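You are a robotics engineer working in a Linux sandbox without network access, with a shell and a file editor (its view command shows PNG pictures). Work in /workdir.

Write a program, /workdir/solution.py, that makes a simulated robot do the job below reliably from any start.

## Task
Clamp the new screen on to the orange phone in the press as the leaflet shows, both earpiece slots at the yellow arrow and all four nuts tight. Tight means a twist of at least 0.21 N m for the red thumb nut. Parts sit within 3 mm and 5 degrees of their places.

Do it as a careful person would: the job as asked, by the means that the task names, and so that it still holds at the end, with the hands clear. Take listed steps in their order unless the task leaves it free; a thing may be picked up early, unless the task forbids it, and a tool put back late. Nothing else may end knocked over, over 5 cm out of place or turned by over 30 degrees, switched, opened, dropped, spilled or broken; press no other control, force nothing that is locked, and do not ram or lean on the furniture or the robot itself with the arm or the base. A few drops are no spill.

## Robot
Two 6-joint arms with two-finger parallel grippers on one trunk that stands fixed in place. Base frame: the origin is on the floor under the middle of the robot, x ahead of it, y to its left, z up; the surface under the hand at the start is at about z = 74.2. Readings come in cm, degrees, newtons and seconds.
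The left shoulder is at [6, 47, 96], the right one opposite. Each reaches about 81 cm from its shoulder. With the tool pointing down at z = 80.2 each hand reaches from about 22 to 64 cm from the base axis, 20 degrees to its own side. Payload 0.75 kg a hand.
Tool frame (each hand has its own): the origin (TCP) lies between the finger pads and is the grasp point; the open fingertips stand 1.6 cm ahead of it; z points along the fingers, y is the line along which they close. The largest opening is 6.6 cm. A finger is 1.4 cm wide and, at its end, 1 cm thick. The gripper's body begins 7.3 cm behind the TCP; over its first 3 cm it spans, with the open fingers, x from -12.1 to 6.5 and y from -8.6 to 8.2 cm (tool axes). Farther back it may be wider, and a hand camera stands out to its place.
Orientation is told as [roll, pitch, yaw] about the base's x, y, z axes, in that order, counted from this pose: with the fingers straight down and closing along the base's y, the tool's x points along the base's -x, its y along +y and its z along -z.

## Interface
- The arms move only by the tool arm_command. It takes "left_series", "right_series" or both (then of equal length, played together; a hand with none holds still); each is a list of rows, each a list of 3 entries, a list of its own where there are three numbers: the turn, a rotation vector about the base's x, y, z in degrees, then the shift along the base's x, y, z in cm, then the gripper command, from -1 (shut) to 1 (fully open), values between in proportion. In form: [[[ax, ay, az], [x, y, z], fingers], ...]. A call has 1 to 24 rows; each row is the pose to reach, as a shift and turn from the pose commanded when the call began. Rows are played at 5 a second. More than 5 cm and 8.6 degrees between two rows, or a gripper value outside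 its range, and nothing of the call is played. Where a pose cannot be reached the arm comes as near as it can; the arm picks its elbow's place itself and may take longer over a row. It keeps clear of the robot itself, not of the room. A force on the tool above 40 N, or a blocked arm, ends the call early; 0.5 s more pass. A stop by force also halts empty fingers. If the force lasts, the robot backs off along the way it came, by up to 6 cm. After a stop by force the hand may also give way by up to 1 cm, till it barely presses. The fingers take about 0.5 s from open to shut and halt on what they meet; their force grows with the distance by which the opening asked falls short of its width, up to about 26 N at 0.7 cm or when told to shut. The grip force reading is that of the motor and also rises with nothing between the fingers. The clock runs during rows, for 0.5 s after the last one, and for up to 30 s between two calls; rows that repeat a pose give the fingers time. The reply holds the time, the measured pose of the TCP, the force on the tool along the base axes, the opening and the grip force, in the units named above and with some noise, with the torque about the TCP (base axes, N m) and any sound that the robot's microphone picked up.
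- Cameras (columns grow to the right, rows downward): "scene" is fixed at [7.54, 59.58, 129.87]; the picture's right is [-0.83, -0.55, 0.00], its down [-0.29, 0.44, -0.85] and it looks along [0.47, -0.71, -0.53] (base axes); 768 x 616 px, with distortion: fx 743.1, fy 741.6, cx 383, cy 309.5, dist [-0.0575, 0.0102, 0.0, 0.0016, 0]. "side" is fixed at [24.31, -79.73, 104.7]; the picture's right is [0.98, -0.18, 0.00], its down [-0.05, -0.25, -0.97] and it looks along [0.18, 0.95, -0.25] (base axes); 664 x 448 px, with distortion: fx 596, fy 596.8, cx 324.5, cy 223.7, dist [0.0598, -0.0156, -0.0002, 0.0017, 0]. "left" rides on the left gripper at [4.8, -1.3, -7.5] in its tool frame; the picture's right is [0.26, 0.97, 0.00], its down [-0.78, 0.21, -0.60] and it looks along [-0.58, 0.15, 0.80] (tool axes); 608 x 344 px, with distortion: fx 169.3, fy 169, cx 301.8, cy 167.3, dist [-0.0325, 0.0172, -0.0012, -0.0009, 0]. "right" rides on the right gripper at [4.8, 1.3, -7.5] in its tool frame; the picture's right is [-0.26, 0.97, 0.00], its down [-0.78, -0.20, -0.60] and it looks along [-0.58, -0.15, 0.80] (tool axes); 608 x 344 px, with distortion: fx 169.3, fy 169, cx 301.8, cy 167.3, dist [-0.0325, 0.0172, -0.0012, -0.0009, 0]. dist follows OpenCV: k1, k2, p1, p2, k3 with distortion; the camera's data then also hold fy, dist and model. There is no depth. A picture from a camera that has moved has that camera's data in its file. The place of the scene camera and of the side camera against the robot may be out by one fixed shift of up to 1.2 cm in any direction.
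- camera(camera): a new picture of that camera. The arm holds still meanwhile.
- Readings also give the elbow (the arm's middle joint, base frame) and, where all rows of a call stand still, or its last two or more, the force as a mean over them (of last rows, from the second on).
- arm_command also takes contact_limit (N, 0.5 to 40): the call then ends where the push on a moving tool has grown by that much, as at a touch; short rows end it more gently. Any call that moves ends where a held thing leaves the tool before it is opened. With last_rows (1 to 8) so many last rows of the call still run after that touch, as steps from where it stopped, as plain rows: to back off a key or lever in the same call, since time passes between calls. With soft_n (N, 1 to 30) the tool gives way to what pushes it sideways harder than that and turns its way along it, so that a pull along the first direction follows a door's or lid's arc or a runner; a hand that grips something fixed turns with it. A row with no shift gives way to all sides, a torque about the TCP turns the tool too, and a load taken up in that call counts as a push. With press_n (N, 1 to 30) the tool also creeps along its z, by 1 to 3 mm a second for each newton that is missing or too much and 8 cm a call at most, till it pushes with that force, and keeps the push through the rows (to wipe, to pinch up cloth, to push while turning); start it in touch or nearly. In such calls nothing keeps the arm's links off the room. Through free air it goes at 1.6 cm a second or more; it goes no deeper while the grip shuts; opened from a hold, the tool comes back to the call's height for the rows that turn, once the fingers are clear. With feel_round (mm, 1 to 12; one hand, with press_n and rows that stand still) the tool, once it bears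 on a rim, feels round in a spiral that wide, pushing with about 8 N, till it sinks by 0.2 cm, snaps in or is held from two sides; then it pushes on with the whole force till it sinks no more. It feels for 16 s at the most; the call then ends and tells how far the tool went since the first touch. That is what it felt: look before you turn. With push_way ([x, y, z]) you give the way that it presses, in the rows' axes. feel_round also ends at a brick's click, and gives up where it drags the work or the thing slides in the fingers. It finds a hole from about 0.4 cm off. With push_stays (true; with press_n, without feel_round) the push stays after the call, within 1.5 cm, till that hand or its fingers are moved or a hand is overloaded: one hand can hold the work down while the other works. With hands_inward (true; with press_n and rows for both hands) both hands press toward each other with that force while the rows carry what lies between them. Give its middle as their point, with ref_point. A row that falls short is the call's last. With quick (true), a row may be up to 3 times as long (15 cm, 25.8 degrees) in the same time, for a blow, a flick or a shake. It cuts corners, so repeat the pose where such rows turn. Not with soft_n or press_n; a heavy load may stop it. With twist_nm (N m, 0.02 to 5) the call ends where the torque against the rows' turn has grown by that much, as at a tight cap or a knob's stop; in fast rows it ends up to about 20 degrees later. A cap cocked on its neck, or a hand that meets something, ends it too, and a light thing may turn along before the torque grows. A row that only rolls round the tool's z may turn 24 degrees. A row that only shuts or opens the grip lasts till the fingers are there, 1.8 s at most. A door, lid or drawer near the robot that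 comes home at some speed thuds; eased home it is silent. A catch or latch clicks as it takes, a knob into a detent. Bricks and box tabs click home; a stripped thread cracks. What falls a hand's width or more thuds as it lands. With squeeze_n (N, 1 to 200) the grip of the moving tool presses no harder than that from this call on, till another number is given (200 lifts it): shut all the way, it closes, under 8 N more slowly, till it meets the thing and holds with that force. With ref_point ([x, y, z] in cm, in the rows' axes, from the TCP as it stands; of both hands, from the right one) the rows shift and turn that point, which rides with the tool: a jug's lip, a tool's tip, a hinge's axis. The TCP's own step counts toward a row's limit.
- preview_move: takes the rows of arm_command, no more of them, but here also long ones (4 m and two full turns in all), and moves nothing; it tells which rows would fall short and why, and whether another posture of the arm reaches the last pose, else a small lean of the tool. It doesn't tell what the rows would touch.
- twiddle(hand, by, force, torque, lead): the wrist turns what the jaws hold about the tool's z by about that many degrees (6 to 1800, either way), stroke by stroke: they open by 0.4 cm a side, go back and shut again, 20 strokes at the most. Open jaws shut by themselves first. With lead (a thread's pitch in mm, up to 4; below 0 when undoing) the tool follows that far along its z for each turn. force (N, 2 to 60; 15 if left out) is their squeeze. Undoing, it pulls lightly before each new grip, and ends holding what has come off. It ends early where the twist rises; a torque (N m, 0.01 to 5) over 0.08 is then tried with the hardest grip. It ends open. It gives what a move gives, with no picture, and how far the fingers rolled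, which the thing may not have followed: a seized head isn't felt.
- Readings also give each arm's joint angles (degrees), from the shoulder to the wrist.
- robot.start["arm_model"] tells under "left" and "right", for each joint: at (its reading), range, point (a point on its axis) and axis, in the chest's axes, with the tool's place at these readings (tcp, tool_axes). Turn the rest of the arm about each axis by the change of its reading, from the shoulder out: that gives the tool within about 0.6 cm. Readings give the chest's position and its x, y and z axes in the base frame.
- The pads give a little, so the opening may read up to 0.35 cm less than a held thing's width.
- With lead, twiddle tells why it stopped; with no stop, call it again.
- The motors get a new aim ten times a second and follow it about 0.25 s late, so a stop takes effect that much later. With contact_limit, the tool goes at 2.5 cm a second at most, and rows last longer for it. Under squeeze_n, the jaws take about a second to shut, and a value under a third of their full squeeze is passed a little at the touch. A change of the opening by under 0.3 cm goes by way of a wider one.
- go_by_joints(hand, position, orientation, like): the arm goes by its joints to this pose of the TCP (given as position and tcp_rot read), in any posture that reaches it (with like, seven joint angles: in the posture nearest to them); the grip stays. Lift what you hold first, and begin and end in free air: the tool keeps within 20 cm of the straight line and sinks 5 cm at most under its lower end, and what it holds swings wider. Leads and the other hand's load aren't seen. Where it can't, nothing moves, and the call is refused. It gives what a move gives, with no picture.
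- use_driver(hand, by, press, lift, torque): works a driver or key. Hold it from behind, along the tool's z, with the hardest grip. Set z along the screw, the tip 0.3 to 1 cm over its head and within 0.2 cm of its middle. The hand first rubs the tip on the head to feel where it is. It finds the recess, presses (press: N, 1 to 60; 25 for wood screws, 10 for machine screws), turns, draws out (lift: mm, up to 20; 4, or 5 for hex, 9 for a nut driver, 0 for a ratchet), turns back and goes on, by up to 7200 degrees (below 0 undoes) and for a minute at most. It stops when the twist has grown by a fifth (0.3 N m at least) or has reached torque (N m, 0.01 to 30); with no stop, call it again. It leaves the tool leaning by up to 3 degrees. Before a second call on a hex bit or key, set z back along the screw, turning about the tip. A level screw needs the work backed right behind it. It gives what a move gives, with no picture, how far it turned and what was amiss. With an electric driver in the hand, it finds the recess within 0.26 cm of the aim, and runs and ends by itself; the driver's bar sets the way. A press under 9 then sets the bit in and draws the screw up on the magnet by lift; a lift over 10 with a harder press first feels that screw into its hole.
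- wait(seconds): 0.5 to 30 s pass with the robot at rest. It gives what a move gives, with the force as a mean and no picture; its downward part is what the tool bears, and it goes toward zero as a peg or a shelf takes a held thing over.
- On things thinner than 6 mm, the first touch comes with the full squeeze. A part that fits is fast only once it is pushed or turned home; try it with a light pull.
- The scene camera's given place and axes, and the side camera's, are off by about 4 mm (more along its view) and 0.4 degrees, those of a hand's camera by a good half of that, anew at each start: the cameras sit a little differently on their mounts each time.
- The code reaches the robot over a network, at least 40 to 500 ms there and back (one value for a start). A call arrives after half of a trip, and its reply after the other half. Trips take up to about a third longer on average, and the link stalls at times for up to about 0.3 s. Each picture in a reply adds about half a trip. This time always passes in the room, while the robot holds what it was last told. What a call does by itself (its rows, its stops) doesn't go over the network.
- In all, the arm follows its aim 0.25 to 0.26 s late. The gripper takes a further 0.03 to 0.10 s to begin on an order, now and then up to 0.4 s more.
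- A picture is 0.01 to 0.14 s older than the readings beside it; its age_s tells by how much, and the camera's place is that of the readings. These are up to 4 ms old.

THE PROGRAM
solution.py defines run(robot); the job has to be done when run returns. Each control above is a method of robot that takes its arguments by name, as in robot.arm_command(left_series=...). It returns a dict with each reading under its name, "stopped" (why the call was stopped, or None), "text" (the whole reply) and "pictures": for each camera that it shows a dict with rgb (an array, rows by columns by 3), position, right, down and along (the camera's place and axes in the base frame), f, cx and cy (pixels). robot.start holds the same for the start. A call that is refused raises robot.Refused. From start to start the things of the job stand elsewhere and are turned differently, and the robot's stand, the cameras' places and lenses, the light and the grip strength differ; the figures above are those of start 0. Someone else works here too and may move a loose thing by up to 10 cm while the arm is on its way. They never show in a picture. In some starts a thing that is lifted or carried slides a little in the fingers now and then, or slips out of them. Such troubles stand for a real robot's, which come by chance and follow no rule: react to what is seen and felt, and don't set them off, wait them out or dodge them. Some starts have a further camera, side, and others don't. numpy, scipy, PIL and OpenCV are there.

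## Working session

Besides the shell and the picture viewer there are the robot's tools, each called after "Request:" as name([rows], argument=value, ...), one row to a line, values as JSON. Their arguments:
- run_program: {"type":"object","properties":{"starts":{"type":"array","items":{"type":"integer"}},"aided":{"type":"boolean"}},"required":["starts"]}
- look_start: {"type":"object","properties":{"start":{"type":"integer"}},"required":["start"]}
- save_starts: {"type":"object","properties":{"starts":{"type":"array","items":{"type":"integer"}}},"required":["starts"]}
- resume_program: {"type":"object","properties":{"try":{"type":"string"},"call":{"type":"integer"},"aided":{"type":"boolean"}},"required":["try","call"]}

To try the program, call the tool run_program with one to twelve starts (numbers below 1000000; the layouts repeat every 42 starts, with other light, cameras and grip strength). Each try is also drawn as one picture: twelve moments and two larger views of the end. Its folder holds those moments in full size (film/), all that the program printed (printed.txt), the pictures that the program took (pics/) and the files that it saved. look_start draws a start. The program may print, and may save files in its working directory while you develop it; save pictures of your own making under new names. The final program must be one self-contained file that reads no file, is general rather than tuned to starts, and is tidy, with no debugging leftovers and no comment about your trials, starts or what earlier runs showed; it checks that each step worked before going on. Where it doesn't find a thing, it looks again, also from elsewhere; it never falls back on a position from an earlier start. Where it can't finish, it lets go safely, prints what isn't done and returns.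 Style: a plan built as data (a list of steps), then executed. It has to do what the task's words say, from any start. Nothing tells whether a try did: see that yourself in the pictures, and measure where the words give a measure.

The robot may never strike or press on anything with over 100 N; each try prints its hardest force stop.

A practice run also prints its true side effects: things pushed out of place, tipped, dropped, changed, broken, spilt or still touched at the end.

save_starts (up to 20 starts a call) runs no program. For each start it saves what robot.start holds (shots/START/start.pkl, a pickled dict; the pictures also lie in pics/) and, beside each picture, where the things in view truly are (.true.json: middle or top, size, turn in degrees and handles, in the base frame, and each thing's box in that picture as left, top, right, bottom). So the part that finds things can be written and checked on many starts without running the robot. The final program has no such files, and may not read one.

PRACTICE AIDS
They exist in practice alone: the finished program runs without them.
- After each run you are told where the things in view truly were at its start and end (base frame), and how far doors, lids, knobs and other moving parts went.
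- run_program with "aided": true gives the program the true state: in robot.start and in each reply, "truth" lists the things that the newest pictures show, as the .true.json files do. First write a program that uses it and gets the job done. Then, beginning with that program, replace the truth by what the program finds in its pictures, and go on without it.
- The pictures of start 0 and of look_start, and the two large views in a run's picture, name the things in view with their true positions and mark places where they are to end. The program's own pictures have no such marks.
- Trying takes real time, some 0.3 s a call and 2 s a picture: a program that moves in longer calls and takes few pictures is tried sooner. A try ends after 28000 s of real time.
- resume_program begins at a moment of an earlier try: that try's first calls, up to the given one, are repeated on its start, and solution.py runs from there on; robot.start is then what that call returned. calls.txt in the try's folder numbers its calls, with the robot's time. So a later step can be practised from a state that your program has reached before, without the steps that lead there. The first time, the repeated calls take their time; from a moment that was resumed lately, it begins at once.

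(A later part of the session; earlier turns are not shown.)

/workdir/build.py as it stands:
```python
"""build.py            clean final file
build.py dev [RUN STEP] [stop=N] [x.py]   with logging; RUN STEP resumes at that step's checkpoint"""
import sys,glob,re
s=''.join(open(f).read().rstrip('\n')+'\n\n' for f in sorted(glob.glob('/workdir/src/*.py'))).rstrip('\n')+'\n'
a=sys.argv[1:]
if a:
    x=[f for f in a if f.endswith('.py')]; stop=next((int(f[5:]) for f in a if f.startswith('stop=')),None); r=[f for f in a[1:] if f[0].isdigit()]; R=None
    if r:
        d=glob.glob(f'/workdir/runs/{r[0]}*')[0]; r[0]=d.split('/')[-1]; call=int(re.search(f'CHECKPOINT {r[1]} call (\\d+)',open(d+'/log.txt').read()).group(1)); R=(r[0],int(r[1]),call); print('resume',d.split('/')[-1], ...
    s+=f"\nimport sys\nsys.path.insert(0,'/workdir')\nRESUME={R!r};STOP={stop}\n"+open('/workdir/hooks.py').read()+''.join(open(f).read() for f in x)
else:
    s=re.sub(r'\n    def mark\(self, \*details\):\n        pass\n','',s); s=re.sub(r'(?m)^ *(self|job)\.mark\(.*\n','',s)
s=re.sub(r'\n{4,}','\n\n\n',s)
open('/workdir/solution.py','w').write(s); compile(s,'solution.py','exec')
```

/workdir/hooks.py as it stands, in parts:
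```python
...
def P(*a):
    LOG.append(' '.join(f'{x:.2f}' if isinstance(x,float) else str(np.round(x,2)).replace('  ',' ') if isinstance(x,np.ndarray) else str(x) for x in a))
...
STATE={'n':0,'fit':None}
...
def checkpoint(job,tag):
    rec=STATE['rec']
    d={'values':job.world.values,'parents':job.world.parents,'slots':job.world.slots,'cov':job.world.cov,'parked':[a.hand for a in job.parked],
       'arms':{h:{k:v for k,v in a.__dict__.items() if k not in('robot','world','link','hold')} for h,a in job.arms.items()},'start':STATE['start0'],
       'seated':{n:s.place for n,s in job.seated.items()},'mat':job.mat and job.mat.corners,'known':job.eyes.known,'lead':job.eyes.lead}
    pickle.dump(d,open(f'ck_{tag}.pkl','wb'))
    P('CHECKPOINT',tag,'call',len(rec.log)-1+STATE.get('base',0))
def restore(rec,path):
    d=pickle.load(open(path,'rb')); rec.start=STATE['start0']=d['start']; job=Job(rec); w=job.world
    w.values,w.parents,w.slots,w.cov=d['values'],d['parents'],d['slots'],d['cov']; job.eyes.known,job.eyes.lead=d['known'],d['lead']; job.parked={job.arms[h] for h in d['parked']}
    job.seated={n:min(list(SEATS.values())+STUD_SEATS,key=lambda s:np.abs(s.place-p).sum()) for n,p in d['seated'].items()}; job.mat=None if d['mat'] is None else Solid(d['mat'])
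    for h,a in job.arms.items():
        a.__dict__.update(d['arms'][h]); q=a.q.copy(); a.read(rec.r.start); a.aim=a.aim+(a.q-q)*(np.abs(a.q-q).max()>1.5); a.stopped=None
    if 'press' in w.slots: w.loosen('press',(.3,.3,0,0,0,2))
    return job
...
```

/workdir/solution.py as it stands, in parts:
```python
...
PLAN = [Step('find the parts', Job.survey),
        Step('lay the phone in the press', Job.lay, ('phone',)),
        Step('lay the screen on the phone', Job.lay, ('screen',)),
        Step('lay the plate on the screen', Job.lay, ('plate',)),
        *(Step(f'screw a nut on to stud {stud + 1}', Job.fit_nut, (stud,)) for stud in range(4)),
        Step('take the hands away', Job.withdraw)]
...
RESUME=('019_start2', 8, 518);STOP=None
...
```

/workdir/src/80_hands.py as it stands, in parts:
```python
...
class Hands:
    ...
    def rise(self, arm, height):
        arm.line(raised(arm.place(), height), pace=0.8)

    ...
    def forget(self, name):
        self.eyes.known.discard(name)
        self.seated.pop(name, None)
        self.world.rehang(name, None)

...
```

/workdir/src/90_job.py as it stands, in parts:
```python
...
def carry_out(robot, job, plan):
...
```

```bash
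cd /workdir; cat src/50_world.py src/60_eyes.py src/70_plan.py
```

```text
# ------------------------------------------------------------------- world

JOINT_ERRORS = (1.0, 1.5, 2.0, 4.0, 2.5, 2.5)          # true joint angles less their readings
WOBBLE = np.array([0.2, 0.2, 0.2, 0.45, 0.45, 0.45])  # what these leave unexplained at the tool
MOUNT_ERRORS = (0.18, 0.15, 0.22, 0.25, 0.25, 0.25)
STAND_ERRORS = (0.8, 0.8, 0.8, 0.45, 0.45, 0.45)
LYING = (2.0, 2.0, 0.03, 0.15, 0.15, 15.0)            # a thing just found that lies on the table,
PERCHED = (2.0, 2.0, 0.6, 0.15, 0.15, 15.0)           # one that may lie on a stand,
ASKEW = (2.0, 2.0, 0.7, 7.0, 7.0, 15.0)               # and one that may lie on anything
MODEL_ERRORS = np.diag(np.square([0.015, 0.015, 0.025, 0.15, 0.15, 0.08]))


class World:
    """Where everything is believed to be: a tree of poses with one covariance (a Kalman filter).

    An arm's root holds the errors of its joint readings; its tool and camera hang on it, and so does
    what it holds."""

    def __init__(self):
        self.values, self.parents, self.slots, self.arms = {}, {}, {}, {}
        self.cov = np.zeros((0, 0))

    def put(self, name, parent, value, spread):
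        """Set a pose within its parent anew, forgetting what was known of it."""
        if name not in self.slots:
            self.slots[name] = slice(len(self.cov), len(self.cov) + 6)
            self.cov = np.pad(self.cov, (0, 6))
        self.values[name], self.parents[name] = value, parent
        self.cov[self.slots[name]] = self.cov[:, self.slots[name]] = 0
        self.loosen(name, spread)

    def loosen(self, name, spread):
        self.cov[self.slots[name], self.slots[name]] += np.diag(np.square(spread))

    def fade(self, name, share, spread):
        """Keep only a share of what is known of a small offset."""
        slot = self.slots[name]
        self.values[name] = nudged(np.eye(4), share * gap(np.eye(4), self.values[name]))
        self.cov[slot] *= share
        self.cov[:, slot] *= share
        self.loosen(name, spread * np.sqrt(1 - share ** 2))

    def locate(self, name):
        """A pose in the base frame, and how it is nudged by each unknown."""
        slope = np.zeros((6, len(self.cov)))
        if name is None:
            return np.eye(4), slope
        if name in self.arms:
            arm = self.arms[name]
            q = arm.q + self.values[name]
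            slope[:, self.slots[name]] = arm.link.jacobian(q)
            return arm.link.forward(q), slope
        base, slope = self.locate(self.parents[name])
        place = base @ self.values[name]
        slope = lever(place[:3, 3], base[:3, 3]) @ slope
        slope[:, self.slots[name]] += np.kron(np.eye(2), base[:3, :3])
        return place, slope

    def place(self, name, frame=None):
        return inv(self.locate(frame)[0]) @ self.locate(name)[0]

    def relative(self, name, frame):
        """As locate, but with the nudges that the frame doesn't share."""
        (place, slope), (base, base_slope) = self.locate(name), self.locate(frame)
        return place, slope - lever(place[:3, 3], base[:3, 3]) @ base_slope

    def rehang(self, name, parent):
        """From now on the thing moves with this parent."""
        place, slope = self.relative(name, parent)
        base = self.place(parent)
        change = np.eye(len(self.cov))
        change[self.slots[name]] = np.kron(np.eye(2), base[:3, :3].T) @ slope
        self.cov = change @ self.cov @ change.T
        self.values[name], self.parents[name] = inv(base) @ place, parent

    def expect(self, name, view):
        """Where a view should show a thing: the pose, its nudges and their covariance."""
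        view.pose = self.place(view.camera)
        place, slope = self.relative(name, view.camera)
        return place, slope, slope @ self.cov @ slope.T + MODEL_ERRORS

    def absorb(self, name, view, fit):
        """Take in a fit made under the prior that expect gave."""
        place, slope, spread = self.expect(name, view)
        cross, miss = self.cov @ slope.T, gap(place, fit.place)
        step = cross @ np.linalg.solve(spread, miss)
        for other, slot in self.slots.items():
            if other in self.arms:
                self.values[other] = self.values[other] + step[slot]
            else:
                self.values[other] = nudged(self.values[other], step[slot])
        gain = np.linalg.solve(np.eye(6) + fit.information @ spread, fit.information)
        self.cov -= cross @ gain @ cross.T
        self.cov = (self.cov + self.cov.T) / 2
        for arm in self.arms:  # long steps aren't quite straight
            self.loosen(arm, np.full(6, 0.01 * step[self.slots[arm]] @ step[self.slots[arm]]))
        view.pose = self.place(view.camera)

# ------------------------------------------------------------------ seeing

NUTS = ['nut 1', 'nut 2', 'nut 3', 'nut 4']
PARTS = {'press': PRESS, 'phone': PHONE, 'screen': SCREEN, 'plate': PLATE, 'rest': REST, **dict.fromkeys(NUTS, NUT)}
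REST_HEIGHT = 1.2
GOOD_MATCH = 0.66


def slot_cue(slot, bezel):
    return max(0.0, 0.94 - slot[0] / bezel[0]) if bezel[0] > 90 else 0.0


def arrow_cue(arrow, deck):
    return max(0.0, (arrow[0] - arrow[2] - deck[0] + deck[2]) / max(arrow[0], 60) - 0.1)


# What marks the leading end of a thing: a stretch across it, a plain stretch beside it, and the test.
MARKS = {'screen': ([np.linspace((5.71, a, 0.5), (5.71, b, 0.5), 7) for a, b in ((-0.6, 0.6), (-2.0, -1.3))], slot_cue),
         'press': ([np.linspace((7.6, a, DECK), (7.6, b, DECK), 7) for a, b in ((-0.5, 0.5), (-3.2, -2.2))], arrow_cue)}


class Eyes:
    """Takes pictures, finds the things in them and keeps the world up to date."""

    def __init__(self, robot, world, arms):
        self.robot, self.world, self.arms = robot, world, arms
        self.known = set()
        self.lead = dict.fromkeys(MARKS, 0.0)  # evidence that the mark is at the end that x points to
        self.fixed = [name for name in robot.start['pictures'] if name not in arms]
        for name in self.fixed:
            world.put(name, None, View(robot.start['pictures'][name]).told, STAND_ERRORS)

    def look(self, camera):
        view = View(self.robot.camera(camera=camera)['pictures'][camera], camera)
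        if camera in self.arms:
            arm, reading = self.arms[camera], view.told @ inv(MOUNT[camera])
            arm.q = arm.link.joints(reading)
            way = gap(arm.last_look, reading) / np.repeat([9.0, 35.0], 3)
            self.world.fade(arm.tool, 0.997 * np.exp(-way @ way), WOBBLE)
            arm.last_look = reading
            back = inv(self.world.values[camera])
            view.blocks = [(solid, back @ place) for solid, place in finger_solids(arm.width)]
        view.pose = self.world.place(camera)
        return view

    def sight_fingers(self, view):
        """Learn how the camera sits on its hand from where it shows the fingers."""
        arm, blocks = self.arms[view.camera], view.blocks
        place, _, spread = self.world.expect(arm.tool, view)
        view.blocks = []
        fit = fit_edges(view, finger_edges(arm.width), place, place, spread, (8, 6, 4, 3, 2, 1.5))
        view.blocks = blocks
        if fit.match > GOOD_MATCH:
            self.world.absorb(arm.tool, view, fit)

    def in_the_way(self, name):
        """The bodies that may hide a thing."""
        return [(solid, self.world.place(other)) for other in self.known - {name, 'rest'}
                for solid in PARTS[other].opaque]

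    def shows(self, view, name):
        """The share of a thing's edges that should be in plain view."""
        place = self.world.place(name)
        points = PARTS[name].edges(carry(inv(place), view.pose[:3, 3]))[0]
        return view.sees(carry(place, points), self.in_the_way(name)).mean()

    def track(self, view, name, need=GOOD_MATCH):
        """Find a thing about where it is believed to be, and take in what that tells."""
        part, others = PARTS[name], self.in_the_way(name)
        place, _, spread = self.world.expect(name, view)
        if part is PLATE and 'press' in self.known and np.linalg.norm(self.world.place(name, 'press')[:2, 3]) < 9:
            part = HANDLE
        errors = np.sqrt(np.diag(spread))
        turning = errors[5] if part.period else 0.0
        doubt = errors[:3].max() + np.radians(turning) * part.radius
        blur = doubt * view.focal[0] / np.linalg.norm(place[:3, 3] - view.pose[:3, 3])
        reaches = (6, 4, 2.5, 2, 1.5) if blur > 1 else (3, 2, 1.5)
        fit = fit_edges(view, part, place, place, spread, reaches, others)
        if blur > 2.5 and fit.match < 0.9:
            yaws = 3.0 * np.arange(-int(turning), int(turning) + 1)
            for start in scan(view, part, place[:3, 3], 3 * errors[:2].max() + 0.5, pose(place[:3, :3]), yaws):
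                fit = max(fit, fit_edges(view, part, start, place, spread, also=others), key=Fit.worth)
        miss = gap(place, fit.place)
        found = fit.match >= need and fit.count >= 12 and miss @ np.linalg.solve(spread, miss) < 60
        if found:
            self.world.absorb(name, view, fit)
            if name in MARKS:
                self.lead[name] += self.mark_strength(view, name, 0) - self.mark_strength(view, name, 180)
        return found

    def search(self, view, name, areas):
        """Seek a thing, turned any way, in areas given as (middle, reach, how far from level it may lie)."""
        part = PARTS[name]
        others = self.in_the_way(name)
        taken = [self.world.place(other)[:3, 3] for other in self.known - {name, 'rest'} if PARTS[other] is part]
        lies = [(np.eye(4), np.arange(0, part.period or 1, 4.0))]
        if part is NUT and name in self.world.values:
            lies += [(UPSIDE_DOWN, [0.0]), (ON_SIDE, np.arange(0, 360, 15.0))]
        finds = []
        for (centre, reach, spread), (lie, yaws) in product(areas, lies):
            for start in scan(view, part, np.array(centre), reach, lie, yaws, 0.25 if part is NUT else 0.35, keep=8):
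                if in_work_area(start) and all(np.linalg.norm(start[:3, 3] - at) > 2.2 for at in taken):
                    self.world.put('guess', None, start, spread)
                    fit = fit_edges(view, part, start, start, self.world.expect('guess', view)[2], also=others)
                    if fit.match > 0.75 and fit.count > 0.4 * fit.total:
                        place = nudged(start, gap(start, fit.place) * (np.array(spread) > 0.65))
                        finds.append((fit.worth() * (0.85 if spread is ASKEW else 1), place, spread))
        if not finds:
            return False
        self.known.discard(name)
        self.world.put(name, None, *max(finds, key=lambda find: find[0])[1:])
        if name in MARKS:
            self.lead[name] = 0.0
        if self.track(view, name):
            self.known.add(name)
        return name in self.known

    def mark_strength(self, view, name, angle):
        """How plainly a thing's mark shows at one of its ends."""
        stretches, cue = MARKS[name]
        points = carry(spun(self.world.place(name), angle), stretches)
        if not view.sees(points.reshape(-1, 3), self.in_the_way(name)).all():
            return 0.0
        return cue(*np.median(view.colours(view.pixels(points)), axis=1))

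    def turn_round(self, name, angle):
        """Count a thing's turn from another direction in which it looks alike."""
        self.world.values[name] = spun(self.world.values[name], angle)
        if name in MARKS and angle:
            self.lead[name] *= -1


def in_work_area(place):
    x, y = place[:2, 3]
    return 28 < x < 68 and abs(y) < 48

# ---------------------------------------------------------------- planning


@dataclass
class Hold:
    """Where the fingers take a part; heights are above its underside."""
    width: float
    opening: float
    squeeze: float
    floor: float         # the lowest corner of the fingertips
    middle: float        # where the fingers cross the part's middle
    ceiling: float       # with a fingertip higher than this the hold is unsafe
    spins: tuple = (0,)
    shifts: tuple = (0,)
    skews: tuple = ((0, 0),)  # turns off square, about the upright and about the part's length
    cost: float = 0.0


@dataclass
class Grip:
    """The tool in a part's frame, as it comes down (take) and once the fingers have squared the part (keep)."""
    hold: Hold
    lean: float
    take: np.ndarray
    keep: np.ndarray
    cost: float


def make_grip(hold, lean, spin=0, shift=0, skew=(0, 0)):
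    """A grip in which the tool leans about its closing line."""
    rot = turn([0, 0, spin]) @ turn([0, lean, 0]) @ DOWN_TOOL
    beyond = (hold.middle - hold.floor - 0.7 * abs(rot[2, 0])) / -rot[2, 2] if abs(lean) < 55 else 0.4
    keep = pose(rot, np.array([shift, 0, hold.middle]) + (beyond - 1.6) * rot[:, 2])
    pivot = pose(at=hold.middle * UP)
    take = pivot @ pose(turn([0, 0, skew[0]]) @ turn([skew[1], 0, 0])) @ inv(pivot) @ keep
    take = raised(take, min(0.0, hold.ceiling - 0.15 - tip_heights(take, hold.width).max()))
    cost = (hold.cost + (min(abs(lean), 50) / 25) ** 2 + 0.25 * (lean < 0) + 0.3 * shift ** 2 + abs(skew[1]) / 3.5
            + abs(skew[0]) * 0.15 / (hold.opening - hold.width) ** 0.8)
    return Grip(hold, lean, take, keep, cost)


def tip_heights(tool, opening):
    """The heights of the two fingertips' lowest corners."""
    return carry(tool, [[(x, y, 1.6) for x in (0.7, -0.7)] for y in (opening / 2, -opening / 2)])[..., 2].min(1)


SHIFTS = (-1.4, -0.7, 0, 0.7, 1.4)
HOLDS = {PHONE: [Hold(5.75, WIDEST, 24, -0.05, 0.45, 0.45, (0, 180), SHIFTS, ((-10, 0), (0, 0), (10, 0)))],
         SCREEN: [Hold(5.75, WIDEST, 18, -0.3, 0.4, 0.2, (0, 180), SHIFTS[::2],
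                       tuple(product((-8, 0, 8), (-12, -8, -4, 0, 4, 8, 12))))],
         PLATE: [Hold(1.75, 4.6, 26, 1.6, 2.6, 2.6, (0,), (-1, 0, 1), ((-10, 0), (0, 0), (10, 0))),
                 Hold(1.75, WIDEST, 26, 1.6, 2.6, 2.6, (0,), (-1, 0, 1), tuple(product((-40, -30, -20, 20, 30, 40), [0])), 0.6),
                 Hold(5.05, WIDEST, 26, 1.6, 2.6, 2.6, (90,), cost=1.2)],
         NUT: [Hold(2.65, 4.4, 16, 0.4, 1.25, 1.1)]}
GRIPS = {part: [make_grip(hold, *way) for hold in holds
                for way in product(range(-50, 41, 5), hold.spins, hold.shifts, hold.skews)]
         for part, holds in HOLDS.items()}
TURNING = Hold(2.65, 4.0, 12, 0.65, 1.25, 1.2)
TIPPING = Hold(2.65, 4.4, 16, 0.0, 1.1, np.inf)  # a tumbled nut, from beside or below its top
TIPPING_GRIPS = [make_grip(TIPPING, sign * lean) for sign in (1, -1) for lean in range(60, 145, 10)]
# The turns of a part that make no difference.
TWINS = {PHONE: (0,), SCREEN: (0,), PLATE: (0, 180), NUT: range(0, 360, 15), NUT_ON_SIDE: (0,)}
RELAY_COST = 1.7


class Room:
    """The things around, as points that the hand must keep clear of."""

    def __init__(self, world, names):
        self.points = np.vstack([carry(world.place(name), PARTS[name].cloud) for name in names]
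                                + [np.array([[0, 0, TABLE]])])
        self.back = max(65.0, self.points[:, 0].max())  # the leaflet leans back from about here

    def clearance(self, tool, opening, load=(), graze=False):
        """The least gap round the hand and its load (solid, pose in the tool's frame).

        With graze, the fingertips may be as low as they like."""
        near = self.points[np.linalg.norm(self.points - tool[:3, 3], axis=1) < 24]
        near = np.vstack([near, [tool[0, 3], tool[1, 3], TABLE - 5]])
        local = carry(inv(tool), near)
        corners = carry(tool, HAND_CORNERS)
        gaps = [min(solid.clearance(local).min() for solid in HAND_BODY) - 0.5, corners[:, 2].min() - TABLE - 0.5,
                (self.back + 0.7 * (corners[:, 2] - TABLE) - corners[:, 0]).min()]
        lowest = tip_heights(tool, opening).min()
        beside = local[(near[:, 2] > lowest + 0.6) | (near[:, 2] < TABLE - 1)] if graze else local
        beside = np.c_[beside[:, 0], np.abs(beside[:, 1]) - opening / 2, beside[:, 2]]
        gaps += [solid.clearance(beside).min() for solid in (FINGER_BODY, FINGER_ROOT)]
        for solid, place in load:
            gaps.append(solid.clearance(carry(inv(place), local)).min())
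            lowest = min(lowest, carry(tool @ place, solid.corners)[:, 2].min())
        return min(gaps) if graze else min(gaps + [lowest - TABLE - 1.0])

    def free_spots(self, part, mat):
        """Level poses on the mat in which the part lies clear of everything."""
        footprint = part.solids[0].corners
        spots = []
        for x, y in product(np.arange(30, 66, 2.0), np.arange(-34, 35, 2.0)):
            near = self.points[np.linalg.norm(self.points[:, :2] - (x, y), axis=1) < part.radius + 3] * (1, 1, 0)
            for yaw in range(0, int(part.period) or 1, 20):
                spot = flat(x, y, TABLE, yaw)
                if mat.clearance(carry(spot, footprint)).max() < 0:
                    local = carry(inv(spot), near + (TABLE + 0.2) * UP)
                    if not len(local) or part.solids[0].clearance(local).min() > 1.8:
                        spots.append(spot)
        return spots


def easiest(arm, tools, room, opening, strain=None):
    """The cost and the index of the easiest of some tool poses that has room."""
    strain = arm.strain(tools) if strain is None else strain
    for k in np.argsort(strain):
        if np.isinf(strain[k]):
            break
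        gap_left = room.clearance(tools[k], opening, graze=True)
        if gap_left > 0.25:
            return strain[k] + 2 * max(0, 0.8 - gap_left), k
    return np.inf, 0


@dataclass
class Leg:
    """One arm's use of one grip on a part at one place, the part counted as turned by twin."""
    cost: float
    arm: Arm
    grip: Grip
    twin: float


def strains(arm, part, places, tools):
    """The poses and strains of tools given in a part's frame, by place, tool and twin."""
    twins = np.array([flat(0, 0, 0, angle) for angle in TWINS[part]])
    poses = np.asarray(places)[:, None, None] @ (twins @ np.asarray(tools)[:, None])
    return poses, arm.strain(poses.reshape(-1, 4, 4)).reshape(poses.shape[:3])


def resting(tool, opening, ledge):
    """The pose raised as far as it takes to keep the fingertips from going below a ledge."""
    return raised(tool, max(0.0, ledge - tip_heights(tool, opening).min()))


def ways_to_take(arms, part, place, room, ledge, grips):
    found = []
    for arm in arms:
        poses, strain = strains(arm, part, [place], [grip.take for grip in grips])
        strain += 8 * (part is NUT) * np.abs(poses[..., 2, 1])  # the fingers should close level
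        for grip, tools, each in zip(grips, poses[0], strain[0]):
            hold = grip.hold
            cost, k = easiest(arm, tools, room, hold.opening, each)
            if cost < np.inf:
                tips = tip_heights(inv(place) @ resting(tools[k], hold.opening, ledge), hold.width)
                cost += grip.cost if tips.max() < hold.ceiling else np.inf
            found.append(Leg(cost, arm, grip, TWINS[part][k]))
    return found


def ways_to_put(arms, part, place, room):
    found = []
    for arm in arms:
        poses, strain = strains(arm, part, [place], [grip.keep for grip in GRIPS[part]])
        known = {}
        for grip, tools, each in zip(GRIPS[part], poses[0], strain[0]):
            key = grip.keep.tobytes()
            if key not in known:
                known[key] = easiest(arm, tools, room, grip.hold.width + 1, each)
            found.append(Leg(known[key][0] + grip.cost, arm, grip, TWINS[part][known[key][1]]))
    return found


def direct_carry(takes, puts):
    """The easiest way to take a part and hold it at its goal with the same grip: (cost, the taking leg)."""
    return min(((take.cost + put.cost - put.grip.cost if put.cost < np.inf else np.inf, take)
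                for take, put in zip(takes, puts)), key=lambda way: way[0])


def relayed_carry(part, start, takes, puts, spots, room):
    """The easiest way by a spot where the part is set down and taken anew: (cost, the taking leg, the spot)."""
    sides = []
    for options in (takes, puts):
        options = sorted((leg for leg in options if leg.cost < np.inf), key=lambda leg: leg.cost)[:24]
        if not options or not spots:
            return np.inf, None, None
        poses, strain = zip(*(strains(leg.arm, part, spots, [leg.grip.keep]) for leg in options))
        sides.append((options, poses, np.array([leg.cost + each.min((1, 2)) for leg, each in zip(options, strain)])))

    def easiest_at(k, options, poses, costs):
        ways = [(options[j], *easiest(options[j].arm, poses[j][k, 0], room, options[j].grip.hold.opening))
                for j in np.argsort(costs[:, k])[:4]]
        return min(((leg.cost + cost, leg, twin) for leg, cost, twin in ways), key=lambda way: way[0])

    detours = RELAY_COST + 0.02 * np.linalg.norm(np.array(spots)[:, :2, 3] - start[:2, 3], axis=1)
    bounds = detours + sides[0][2].min(0) + sides[1][2].min(0)
    best = np.inf, None, None
    for k in np.argsort(bounds)[:80]:
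        if bounds[k] >= best[0]:
            break
        (first, leg, twin), (second, _, _) = (easiest_at(k, *side) for side in sides)
        if detours[k] + first + second < best[0]:
            best = detours[k] + first + second, leg, spun(spots[k], TWINS[part][twin])
    return best


@dataclass
class Stroke:
    """How an arm turns a nut: its grip, and the tool's turn about the stud at the start and at most."""
    arm: Arm
    grip: Grip
    start: float
    sweep: float


def plan_stroke(arms, stud, room):
    """The longest and most upright clockwise stroke about a stud."""
    step = 5.0
    angles = np.arange(180, -180, -step)
    strokes = []
    for arm, lean in product(arms, range(-35, 36, 5)):
        grip = make_grip(TURNING, lean)
        tools = np.array([spun(stud, angle) @ grip.keep for angle in angles])
        _, _, elbow, _, _, roll = (arm.link.inverse(tools)[0] - arm.world.values[arm.joints]).T
        fine = (arm.strain(tools) < 2.0) & (elbow > STRAIGHTEST + 12)
        fine[fine] = [room.clearance(tool, TURNING.opening, graze=True) > 0.3 for tool in tools[fine]]
        length = 0
        for k in range(2 * len(angles)):
            j = k % len(angles)
            length = length + 1 if fine[j] and fine[j - 1] and abs(roll[j] - roll[j - 1]) < 30 else 0
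            strokes.append(Stroke(arm, grip, angles[j] + step * length, step * length))
    return max(strokes, key=lambda stroke: stroke.sweep / (1 + stroke.grip.cost))
```

```bash
cd /workdir; cat src/80_hands.py
```

```text
# ------------------------------------------------------------------ skills

NUDGED = np.array([0.25, 0.25, 0.02, 0.1, 0.1, 1.5])    # how far a loose thing may shift unnoticed,
SLID = np.array([0.15, 0.03, 0.15, 0.6, 2.0, 0.6])      # a held one (in the tool's axes),
JOSTLED = np.array([0.04, 0.04, 0.0, 0.0, 0.0, 0.2])    # the press,
SETTLED = np.array([0.02, 0.02, 0.02, 0.1, 0.1, 0.1])   # and a thing in the press
OUTPOSTS = ((36, 16, 93, -25, 0), (44, 14, 90, -75, 12), (38, 4, 89, 10, 0))
FAR_OUTPOSTS = ((50, 24, 90, -40, 15), (40, 30, 90, 60, 0), (52, 8, 91, -40, 30), (34, 10, 91, 150, 0))


class Trouble(Exception):
    """A step didn't work out."""


@dataclass
class Seat:
    """A place in the press, the height of the ledge beside it, where to hover over it, and its play."""
    place: np.ndarray
    ledge: float
    hover: float
    play: float


SEATS = {'phone': Seat(flat(0, 0, 1.85, 0), DECK, 0.8, 0.18), 'screen': Seat(flat(0, 0, 2.4, 0), 2.68, 0.55, 0.2),
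         'plate': Seat(flat(0, 0, 2.9, 0), DECK, 2.1, 0.25)}
STUD_SEATS = [Seat(flat(x, y, 4.58, 0), 4.0, 0.5, 0.16) for x, y in STUDS]


def outpost(hand, x, y, z, yaw, lean=0):
    """A tool pose given for the left hand, or its mirror image for the right one."""
    side = 1 if hand == 'left' else -1
    return pose(turn([0, 0, side * yaw]) @ turn([0, -lean, 0]) @ DOWN_TOOL, (x, side * y, z))


def corners_of(part):
    """Points of a part that tell whether it is in its place."""
    return np.c_[box(-5.5, 5.5, -3, 3), np.zeros(4)] if part.period else np.array([(0, 0, 0), (0, 0, 1.0)])


class Hands:
    """Moving about, finding things, picking them up and setting them down."""

    def __init__(self, robot):
        self.world = World()
        self.arms = {hand: Arm(robot, hand, self.world) for hand in ('left', 'right')}
        self.eyes = Eyes(robot, self.world, self.arms)
        self.parked = set()
        self.seated = {}  # the things in the press, with their seats
        self.mat = None   # the part of the table that is known to be level and clear of other work
        self.view, self.press_seen = None, False  # the last look of a hand's camera

    # ---- moving about

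    def room(self, *without):
        return Room(self.world, self.eyes.known - set(without))

    def active(self):
        return [arm for arm in self.arms.values() if arm not in self.parked]

    def park(self, arm):
        if arm not in self.parked:
            self.travel(arm, outpost(arm.hand, 30, 40, 97, -35), alone=False)
            self.parked.add(arm)

    def rise(self, arm, height):
        arm.line(raised(arm.place(), height), pace=0.8)

    def travel(self, arm, goal, alone=True):
        """Go to a pose by the joints, rising over what is in the way, and come down on it from above."""
        if alone:
            for other in self.active():
                if other is not arm:
                    self.park(other)
        self.parked.discard(arm)
        room, opening = self.room(arm.holds), max(arm.width, arm.opening)
        load = [(solid, self.world.place(arm.holds, arm.tool)) for solid in PARTS[arm.holds].solids] if arm.holds else []
        end, pace = arm.solve(goal), 2.0 if arm.holds else 3.5
        count = int(max(np.abs(end - arm.q).max() / 2.2, np.linalg.norm(gap(arm.place(), goal)[:3])) / pace) + 3
        shares = np.linspace(0, 1, count + 1)
        shares = 0.5 * shares + 0.25 * (1 - np.cos(np.pi * shares))
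        tools = [arm.place(arm.q + share * (end - arm.q)) for share in shares]
        lifts = np.array([next((lift for lift in np.arange(0, 16, 0.7)
                                if room.clearance(raised(tool, lift), opening, load) > 1.4), 16) for tool in tools])
        spots = np.array([tool[:3, 3] for tool in tools])
        apart = np.linalg.norm(spots[:, None] - spots, axis=2)
        lifts = np.maximum((lifts - 0.7 * np.maximum(apart - 2.5, 0)).max(1), 0)
        if lifts[0] > 0.3:
            arm.line(raised(tools[0], lifts[0]), pace=1.5, hold=0)
            self.check(arm)
        arm.follow([arm.solve(raised(tool, lift)) for tool, lift in zip(tools[1:], lifts[1:])])
        self.check(arm)
        if lifts[-1] > 0.3:
            arm.line(goal)
            self.check(arm)

    @staticmethod
    def check(arm):
        if arm.stopped:
            raise Trouble(f'the {arm.hand} arm was stopped: {arm.stopped}')

    # ---- looking

    def watch(self, arm, name):
        """Look with a hand's camera at the press, and at the thing in hand or ahead; that must be where believed."""
        view = self.view = self.eyes.look(arm.camera)
        self.world.loosen('press', JOSTLED)
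        self.press_seen = 'press' in self.eyes.known and self.watch_press(view, name)
        spread = SLID if name == arm.holds else SETTLED if name in self.seated else NUDGED
        for scale in (1, 3):
            self.world.loosen(name, scale * spread)
            if self.eyes.track(view, name):
                return
        if name != arm.holds:
            self.forget(name)
        raise Trouble(f'the {name} is not where it was')

    def watch_press(self, view, but):
        seen = self.eyes.shows(view, 'press') > 0.12 and self.eyes.track(view, 'press', need=0.5)
        for name in self.seated:
            if name != but and PARTS[name] in (PLATE, NUT) and self.eyes.shows(view, name) > 0.5:
                self.world.loosen(name, SETTLED)
                seen = self.eyes.track(view, name) or seen
        return seen

    def review(self, view, but):
        """Bring the other loose things in plain view up to date."""
        for name in sorted(self.eyes.known - set(self.seated) - {but, 'press', 'rest'}):
            if self.eyes.shows(view, name) > 0.7:
                self.world.loosen(name, NUDGED)
                if not self.eyes.track(view, name):
                    self.eyes.search(view, name, [(self.world.place(name)[:3, 3], 12, LYING)])

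    def align(self, arm, name, goal, points, tolerance, move):
        """Move till some points of the tool meet a goal that is worked out anew after each look."""
        def miss():
            misses = carry(goal(), points) - carry(arm.place(), points)
            return max(np.linalg.norm(misses[:, :2], axis=1).max(), np.abs(misses[:, 2]).max() / 3.5)

        for _ in range(3):
            self.watch(arm, name)
            first = miss()
            for attempt in range(6):
                if miss() < tolerance * (1 + 0.15 * attempt):
                    break
                move(goal())
                self.check(arm)
            if first < 0.8:
                break
        if miss() > 0.5:
            raise Trouble(f'the {arm.hand} hand does not come to its place by the {name}')

    def forget(self, name):
        self.eyes.known.discard(name)
        self.seated.pop(name, None)
        self.world.rehang(name, None)

    def areas(self, name):
        """Where a thing that isn't known may be."""
        areas = [((50, 0, TABLE), 45, LYING)]
        if name == 'screen':
            areas = [((50, 0, TABLE + level), 45, PERCHED) for level in (REST_HEIGHT, 0)]
        if name in self.world.values and name != 'press':
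            x, y, z = self.world.place(name)[:3, 3]
            areas += [((x, y, level), 8, ASKEW) for level in np.arange(TABLE + 0.6, min(z + 0.6, TABLE + 5.5), 1.1)]
        return areas

    def vantages(self, outposts):
        """Views from the fixed cameras, with the arms out of the way, and then from both hands."""
        for arm in self.active():
            self.park(arm)
        for camera in self.eyes.fixed:
            yield self.eyes.look(camera)
        for arm, post in product(self.arms.values(), outposts):
            self.travel(arm, outpost(arm.hand, *post))
            view = self.eyes.look(arm.camera)
            self.eyes.sight_fingers(view)
            yield view

    def views_nearby(self):
        for arm in self.active():
            for _ in range(2):
                self.rise(arm, 4)
                yield self.eyes.look(arm.camera)

    def find(self, name):
        """Look for a thing from one place after another, unless it is known."""
        if name in self.eyes.known:
            return
        for view in chain(self.views_nearby(), self.vantages(OUTPOSTS + FAR_OUTPOSTS)):
            if name != 'press' and 'press' in self.eyes.known:
                self.watch_press(view, name)
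            if self.eyes.search(view, name, self.areas(name)):
                return
        raise Trouble(f'the {name} is nowhere to be seen')

    # ---- picking up and setting down

    def ledge(self, name):
        """The height of what the fingertips come down on beside a thing."""
        place = self.world.place(name, 'press')
        if (np.abs(place[:2, 3]) > (8.6, 6)).any():
            return TABLE
        return TABLE + (SEATS[name].ledge if name in SEATS else min(carry(place, NUT.cloud)[:, 2].min(), 4.0))

    def note_rest(self):
        """The screen's rest can't be seen under it, but shows in how high it lies."""
        screen = self.world.place('screen')
        if self.ledge('screen') == TABLE and screen[2, 3] > TABLE + REST_HEIGHT / 2:
            self.world.put('rest', None, flat(*screen[:2, 3], TABLE, yaw_of(screen)), LYING)
            self.eyes.known.add('rest')

    def pick(self, leg, name):
        arm, grip, hold = leg.arm, leg.grip, leg.grip.hold
        self.seated.pop(name, None)
        self.world.rehang(name, None)
        self.eyes.turn_round(name, leg.twin)

        def goal(lift=0.0):
            return raised(resting(self.world.place(name) @ grip.take, hold.opening, self.ledge(name)), lift)

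        top = carry(self.world.place(name), PARTS[name].cloud)[:, 2].max()
        hover = top + 0.5 - tip_heights(goal(), hold.opening).min()
        arm.opening = hold.opening
        self.travel(arm, goal(hover + 3))
        self.watch(arm, name)
        self.review(self.view, name)
        if self.eyes.lead.get(name, 0) < 0:
            raise Trouble(f'the {name} lies the other way round')
        arm.line(goal(hover))
        self.check(arm)
        tips = [(0, side * hold.width / 2 * bool(PARTS[name].period), 1.6) for side in (1, -1)]
        self.align(arm, name, lambda: goal(hover), tips, 0.15, arm.settle)
        arm.line(goal(0.3), pace=0.5)
        for _ in range(3):
            arm.line(goal(), pace=0.5, free=False)
            self.watch(arm, name)
            if gap(goal(), arm.place())[2] < 0.12:
                break
        self.mark('down', arm, name, goal())
        if np.linalg.norm(gap(goal(), arm.place())[:3]) > 0.6:
            raise Trouble(f'the fingers did not get round the {name}')
        arm.grip(SHUT, hold.squeeze)
        if name == 'screen':
            self.note_rest()
        self.world.rehang(name, arm.tool)
        squaring = gap(inv(grip.take), inv(grip.keep))
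        self.world.loosen(name, (0.1, 0.2, 0.1, 1.5, 1.5, 2.0) + 0.3 * np.abs(squaring))
        self.world.values[name] = self.world.values[name] @ grip.take @ inv(grip.keep)
        arm.holds, arm.hold = name, hold
        self.rise(arm, 2.0)
        self.check_hold(arm)
        self.mark('lifted', arm, name, goal())

    def check_hold(self, arm):
        name = arm.holds
        self.check(arm)
        if abs(arm.width - arm.hold.width) > 0.5:
            raise Trouble(f'the {name} is not in the hand')
        self.watch(arm, name)
        if tip_heights(self.world.place(arm.tool, name), arm.width).max() > arm.hold.ceiling + 0.1:
            raise Trouble(f'the {name} hangs too low in the fingers')

    def misfit(self, name, seat):
        """How far a thing is from a seat in the press: sideways, and upward."""
        place, part = self.world.place(name, 'press'), PARTS[name]
        if part.period:
            place = spun(place, wrap(yaw_of(place), 360 / len(TWINS[part])) - yaw_of(place))
        misses = carry(place, corners_of(part)) - carry(seat.place, corners_of(part))
        return np.linalg.norm(misses[:, :2], axis=1).max(), misses[:, 2].max()

    def lower(self, arm, seat):
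        """Bring the held thing down on its seat in the press."""
        name = arm.holds
        part = PARTS[name]
        twins = [spun(seat.place, angle) for angle in TWINS[part]]
        keep = self.world.place(arm.tool, name)
        tools = np.array([self.world.place('press') @ twin @ keep for twin in twins])
        cost, k = easiest(arm, tools, self.room(name), arm.width + 0.6)
        if cost == np.inf:
            raise Trouble(f'the {name} cannot be seated as it is held')

        def goal(lift=0.0):
            tool = self.world.place('press') @ twins[k] @ self.world.place(arm.tool, name)
            return resting(raised(tool, lift), arm.width, TABLE + seat.ledge + 0.3 * (lift > 0))

        self.travel(arm, goal(seat.hover + 2.0))
        self.check_hold(arm)
        if not self.press_seen:
            self.forget('press')
            raise Trouble('the press is not where it was')
        for _ in range(5):
            arm.line(goal(seat.hover))
            self.check(arm)
            points = carry(self.world.place(name, arm.tool), corners_of(part))
            self.align(arm, name, lambda: goal(seat.hover), points, 0.08, arm.settle)
            self.mark('hover', arm, name, goal())
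            arm.line(raised(goal(), -0.25), pace=0.4, free=False)
            self.check(arm)
            if gap(goal(), arm.place())[2] > 0.15:
                self.mark('jiggle', arm, name, goal())
                arm.jiggle()
                self.check(arm)
            self.watch(arm, name)
            self.mark('seated', arm, name, goal())
            if self.misfit(name, seat)[0] < seat.play and gap(goal(), arm.place())[2] < 0.25:
                return
        raise Trouble(f'the {name} does not go into its place')

    def let_go(self, arm):
        name, arm.holds = arm.holds, None
        self.world.rehang(name, None)
        arm.grip(min(WIDEST, arm.width + 1.0))
        self.rise(arm, 3.5)
        return name

    def set_aside(self, arm, seat):
        """Lay the held thing down on the mat, where it can be taken up well for a seat."""
        name, arms = arm.holds, self.arms.values()
        part, room, keep, lie = PARTS[name], self.room(name), self.world.place(arm.tool, name), np.eye(4)
        if arm.hold is TIPPING:  # on its side, from where another quarter turn stands it up
            part, lie = NUT_ON_SIDE, min((spun(ON_SIDE, a) for a in range(0, 360, 5)), key=lambda m: (m @ keep)[2, 2])
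            nexts = [Leg(0.0, other, replace(grip, keep=spun(ON_SIDE, twin) @ grip.keep), 0)
                     for other, grip, twin in product(arms, GRIPS[NUT], (90, 270)) if grip.lean in (-50, -45, 40)]
        else:
            nexts = ways_to_put(arms, part, self.world.place('press') @ seat.place, room)
        held = [Leg(0.0, arm, Grip(arm.hold, 0, lie @ keep, lie @ keep, 0.0), 0)]
        spots, start = room.free_spots(part, self.mat), self.world.place(name)
        spot = relayed_carry(part, start, held, nexts, spots, room)[2]
        spot = relayed_carry(part, start, held, held, spots, room)[2] if spot is None else spot
        if spot is None:
            raise Trouble(f'there is no room to set the {name} down')
        tool = resting(spot @ lie @ keep, arm.width, TABLE)
        self.travel(arm, raised(tool, 2.5))
        self.check_hold(arm)
        tool = resting(spot @ lie @ self.world.place(arm.tool, name), arm.width, TABLE)
        arm.line(raised(tool, -0.25), pace=0.5, free=False)
        place = self.world.place(name) @ inv(lie)
        self.let_go(arm)
        self.world.put(name, None, flat(*place[:2, 3], TABLE, yaw_of(place)) @ lie, (0.5, 0.5, *LYING[2:5], 3))
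        self.watch(arm, name)
        self.mark('aside', arm, name, arm.place())

    def mark(self, *details):
        pass
```

```bash
cd /workdir; cat src/90_job.py; cat x_tight.py lg
```

```text
# --------------------------------------------------------------------- job

PITCH = 0.125
NUT_DOWN = 3.97    # a nut this high is just short of the plate
HARD_GRIP = 40
TIGHT = 0.42       # N m as read: the 0.21 asked for, the wrist's friction and a margin
FIRM = 0.33        # enough too, where a weak grip slips before that
STIFFNESS = 0.012  # N m for each degree, once a nut bears on the plate
GIVE = 50          # how far the hand turns on a nut that is tight already


class Job(Hands):
    """The steps of the job."""

    def survey(self):
        """Find everything, and learn how the arms and the cameras truly stand."""
        names = [name for name in PARTS if name != 'rest']
        for view in self.vantages(OUTPOSTS):
            for name in names:
                if name not in self.eyes.known:
                    self.eyes.search(view, name, self.areas(name))
                elif self.eyes.shows(view, name) > 0.5:
                    self.eyes.track(view, name)
        for name in names:
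            self.find(name)
        if abs(self.eyes.lead['press']) < 0.5:
            raise Trouble('the arrow on the press was not seen')
        self.eyes.turn_round('press', 180 * (self.eyes.lead['press'] < 0))
        self.note_rest()
        self.mat = Solid(prism(self.room().points[:-1, :2], TABLE - 1, TABLE + 9))

    def route(self, name, seat):
        """The easiest way to a seat: (cost, the leg that takes the thing, whether it is set down on the way, name)."""
        if name in MARKS:
            self.eyes.turn_round(name, 180 * (self.eyes.lead[name] < 0))
        part, room, start = PARTS[name], self.room(name), self.world.place(name)
        arms, ledge = self.arms.values(), self.ledge(name)
        takes = ways_to_take(arms, part, start, room, ledge, GRIPS[part])
        puts = ways_to_put(arms, part, self.world.place('press') @ seat.place, room)
        routes = [(*direct_carry(takes, puts), False, name)]
        if routes[0][0] > RELAY_COST + 1:
            spots = room.free_spots(part, self.mat)
            routes.append((*relayed_carry(part, start, takes, puts, spots, room)[:2], True, name))
        if part is NUT and start[2, 2] < 0.7:
            leg = min(ways_to_take(arms, part, start, room, ledge, TIPPING_GRIPS), key=lambda leg: leg.cost)
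            routes.append((leg.cost + 4 * RELAY_COST, leg, True, name))
        return min(routes, key=lambda route: route[0])

    def sits(self, name, seat):
        """Whether a thing lies in a seat; if so, it counts as a part of the press from now on."""
        aside, above = self.misfit(name, seat)
        if aside < seat.play + 0.05 and -0.8 < above < 0.2:
            self.world.rehang(name, 'press')
            self.seated[name] = seat
        return name in self.seated

    def bring(self, names, seat):
        """See that one of some like things lies in a seat, and give its name."""
        self.find('press')
        for name in names:
            self.find(name)
            if self.sits(name, seat):
                return name
        self.aim_at = seat
        for _ in range(4):
            cost, leg, relayed, name = min((self.route(name, seat) for name in names), key=lambda route: route[0])
            self.mark('route', cost, leg, relayed, name)
            if cost == np.inf:
                raise Trouble(f'the {name} is out of reach')
            self.pick(leg, name)
            if not relayed:
                break
            self.set_aside(leg.arm, seat)
            names = [name]
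        else:
            raise Trouble(f'no grip takes the {name} to its place')
        self.lower(leg.arm, seat)
        self.let_go(leg.arm)
        self.world.rehang(name, 'press')
        self.world.values[name][2, 3] = min(self.world.values[name][2, 3], seat.place[2, 3] + 0.1)
        self.world.loosen(name, (0.1, 0.1, 0.2, 1.5, 1.5, 1))
        self.watch(leg.arm, name)
        self.mark('left', leg.arm, name, leg.arm.place())
        if not self.sits(name, seat):
            raise Trouble(f'the {name} does not lie in its place')
        return name

    def lay(self, name):
        self.bring([name], SEATS[name])

    # ---- the nuts

    def nut_on(self, stud):
        return next((name for name, seat in self.seated.items() if seat is STUD_SEATS[stud]), None)

    def nut_height(self, name):
        return self.world.place(name, 'press')[2, 3]

    def stroke_pose(self, name, stroke, angle=0.0):
        """The tool round a nut on its stud, so many degrees into a stroke."""
        return self.world.place('press') @ flat(*self.world.place(name, 'press')[:3, 3], stroke.start - angle) @ stroke.grip.keep

    def reach_round(self, name):
        """Bring open fingers round a nut on its stud, ready for a stroke."""
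        stud = self.world.place('press') @ flat(*self.seated[name].place[:2, 3], NUT_DOWN, 0)
        stroke = plan_stroke(self.arms.values(), stud, self.room(name))
        self.mark('plan', stroke)
        if not stroke.sweep:
            raise Trouble(f'there is no room to turn the {name}')
        arm = stroke.arm
        arm.opening = TURNING.opening
        self.travel(arm, raised(self.stroke_pose(name, stroke), 2.2))
        self.align(arm, name, lambda: raised(self.stroke_pose(name, stroke), 2.2), [(0, 0, 1.6)], 0.2, arm.line)
        arm.line(self.stroke_pose(name, stroke), pace=0.6)
        self.check(arm)
        return stroke

    def swing(self, name, stroke, start, end, pace, **options):
        """Turn the hand about a stud from one angle of a stroke to another, by so many degrees a row."""
        arm = stroke.arm
        if stroke.grip.lean:
            angles = np.linspace(start, end, int(abs(end - start) / min(pace, 7)) + 2)
            path = np.array([arm.solve(self.stroke_pose(name, stroke, angle)) for angle in angles])
            offset = (arm.q - path[0]) * (arm.opening == SHUT)
            arm.follow(path[1:] + offset, free=arm.opening != SHUT, **options)
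        else:
            arm.roll(end - start, pace, **options)

    def take_nut(self, name, stroke, squeeze):
        arm = stroke.arm
        self.align(arm, name, lambda: self.stroke_pose(name, stroke), [(0, 0, 1.6)], 0.16, arm.line)
        arm.grip(SHUT, squeeze)
        self.check_nut(arm, name)

    def check_nut(self, arm, name):
        self.check(arm)
        if abs(arm.width - TURNING.width) > 0.4:
            raise Trouble(f'the fingers are not on the {name}')

    def leave_nut(self, name, stroke, angle):
        """Open the fingers at the end of a stroke."""
        stroke.arm.grip(TURNING.opening)
        self.world.values[name][2, 3] -= PITCH * angle / 360
        self.world.loosen(name, (0, 0, 0.01 + 0.2 * PITCH * angle / 360, 0, 0, 0))
        self.world.loosen('press', 3 * JOSTLED)

    def fit_nut(self, stud, run_down=True):
        """Put a nut on a stud and run it down to just short of the plate."""
        name = self.nut_on(stud) or self.bring([name for name in NUTS if name not in self.seated], STUD_SEATS[stud])
        if not run_down and self.nut_height(name) < NUT_DOWN + 0.3:
            return
        stroke = self.reach_round(name)
        arm, turned = stroke.arm, 0.0
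        while True:
            self.take_nut(name, stroke, TURNING.squeeze)
            left = (self.nut_height(name) - NUT_DOWN) * 360 / PITCH
            angle = np.clip(left, 0, stroke.sweep)
            self.swing(name, stroke, 0, angle, 16)
            self.mark('twist', arm, name, angle, arm.stopped)
            self.check_nut(arm, name)
            firm = arm.torque[2] > TIGHT
            self.leave_nut(name, stroke, angle)
            if left - angle < 90 or firm:
                break
            turned += angle
            if turned > 3600:
                raise Trouble(f'the {name} does not go down its stud')
            self.swing(name, stroke, angle, 0, 21)
            self.check(arm)
        self.rise(arm, 3)

    def tighten_nut(self, name):
        """Turn a nut in steps that get shorter as its twist grows, till it is tight; gives the turn made."""
        stroke = self.reach_round(name)
        arm, turned, twists = stroke.arm, 0.0, [0.1]
        while turned < 2000:
            self.take_nut(name, stroke, HARD_GRIP)
            angle, tight = 0.0, False
            while angle < stroke.sweep and not tight:
                step = min(np.clip((TIGHT - max(twists[-2:])) / STIFFNESS, 6, 28), stroke.sweep - angle)
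                self.swing(name, stroke, angle, angle + step, 10)
                self.check_nut(arm, name)
                angle += step
                twists.append(arm.torque[2])
                tight = twists[-1] > TIGHT or np.median(twists[-7:]) > FIRM
            self.mark('tight', arm, name, angle, twists)
            self.leave_nut(name, stroke, angle)
            turned += angle
            if tight:
                self.rise(arm, 3)
                return turned
            self.swing(name, stroke, angle, 0, 21)
            self.check(arm)
        raise Trouble(f'the {name} does not get tight')

    def tighten(self):
        """Go round the nuts crosswise till all of them are found tight in a row."""
        firm = 0
        for stud in (3, 2, 1, 0) * 5:
            self.fit_nut(stud, run_down=False)
            firm = firm + 1 if self.tighten_nut(self.nut_on(stud)) < GIVE else 1
            if firm == len(STUDS):
                return
        raise Trouble('the nuts keep giving')

    # ---- setbacks

    def recover(self):
        """Get back to empty hands, clear of the work."""
        for arm in self.active():
            name = arm.holds
            if name and abs(arm.width - arm.hold.width) > 0.5:
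                arm.holds = None
                self.forget(name)
            if arm.holds:
                self.rise(arm, 1.5)
                self.set_aside(arm, self.aim_at)
            else:
                arm.grip(max(arm.opening, min(WIDEST, arm.width + 1.2)))
                self.rise(arm, 2.5)

    def withdraw(self):
        for arm in self.active():
            self.park(arm)


@dataclass
class Step:
    what: str
    act: Callable
    args: tuple = ()


PLAN = [Step('find the parts', Job.survey),
        Step('lay the phone in the press', Job.lay, ('phone',)),
        Step('lay the screen on the phone', Job.lay, ('screen',)),
        Step('lay the plate on the screen', Job.lay, ('plate',)),
        *(Step(f'screw a nut on to stud {stud + 1}', Job.fit_nut, (stud,)) for stud in range(4)),
        Step('tighten the nuts', Job.tighten),
        Step('take the hands away', Job.withdraw)]
TRIES = 6


def attempt(robot, what, act, *args):
    try:
        act(*args)
    except (Trouble, robot.Refused) as trouble:
        print(f'{what}: {trouble}')
        return False
    return True


def carry_out(robot, job, plan):
    for done, step in enumerate(plan):
        job.mark('step', step.what)
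        for _ in range(TRIES):
            if attempt(robot, step.what, step.act, job, *step.args):
                break
            attempt(robot, 'recover', job.recover)
        else:
            attempt(robot, 'withdraw', job.withdraw)
            print('Not done: ' + '; '.join(step.what for step in plan[done:]))
            return
    print('Done.')


def run(robot):
    carry_out(robot, Job(robot), PLAN)
def tr(r,job,arm):
    o=r.camera(camera=arm.hand); T=o['truth']; p=arm.place()[:2,3]
    n=min((t for t in T if t['name']=='red thumb nut'),key=lambda t:np.linalg.norm(np.array(t['centre'][:2])-p),default=None)
    g=lambda nm:[(t['centre'],t['yaw'],t.get('tilt')) for t in T if t['name']==nm]
    return f"nut {n and (n['centre'][2],n['yaw'],n.get('foot_top_z'))} press {g('screen press')} plate {g('clear press plate')}"
def main(r):
    job=restore(r,f'/workdir/runs/{RESUME[0]}/ck_{RESUME[1]}.pkl'); STATE['base']=RESUME[2]
    job.forget('nut 1'); job.rise(job.arms['right'],5)
    for rnd,(lim,studs) in enumerate(((0.15,(1,)),(0.4,(1,2)),(0.9,(1,)))):
      for stud in studs:
        name=job.nut_on(stud); stroke=job.reach_round(name); arm=stroke.arm; done=False
        for k in range(3):
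            job.align(arm,name,lambda: job.stroke_pose(name,stroke),[(0,0,1.6)],0.16,arm.line)
            arm.grip(SHUT,30); q0=arm.q[5]; a0=arm.aim[5]; P('stud',stud,'z',job.nut_height(name),'w',arm.width,'Mz',arm.torque[2],'grip',r.last[arm.hand+'_grasp_force'],tr(r,job,arm)); line=[]
            step=15 if rnd==0 else 8
            for j in range(int(330/step)):
                arm.roll(step,step/2,hold=1); line.append(f'{abs(arm.q[5]-q0):.0f}:{arm.torque[2]:.2f}')
                if r.last.get('sound') or 'sound' in r.last['text'].lower(): P(r.last['text'][-300:])
                if arm.torque[2]>lim+0.05 or arm.stopped: done=True; break
            P('  ',' '.join(line),arm.stopped); P('  lag',abs(arm.aim[5]-a0)-abs(arm.q[5]-q0),tr(r,job,arm))
            arm.grip(TURNING.opening); P('  open Mz',arm.torque[2],tr(r,job,arm)); job.world.loosen(name,(0,0,.05,0,0,0)); job.world.loosen('press',10*JOSTLED)
            if done: break
            arm.roll(-abs(arm.aim[5]-a0),21)
        job.watch(arm,name); job.rise(arm,3)
#!/bin/bash
# lg RUN_START [pattern to drop]
grep -v '^  File\|^    [a-z~^]\|^ *[~^]' /workdir/runs/$1*/log.txt | grep -v "${2:-  v.* ok }" | uniq -f2 | cut -c1-${W:-170}
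```

```bash
cd /workdir; cat > x_tumble.py <<'E'
def truths(r,cam='scene'):
    T=r.camera(camera=cam).get('truth',[])
    for t in T:
        if t['name'] in('red thumb nut','screen press','clear press plate'): P('   T',t['name'],t['centre'],t['yaw'],t.get('tilt'))
def main(r):
    job=restore(r,f'/workdir/runs/{RESUME[0]}/ck_{RESUME[1]}.pkl'); STATE['base']=RESUME[2]; STATE['step']=7
    job.forget('nut 1'); job.rise(job.arms['right'],5)
    carry_out(r,job,PLAN[7:]); checkpoint(job,'end')
E
python build.py dev 019_start2 8 x_tumble.py
```

```text
resume 019_start2 518
```

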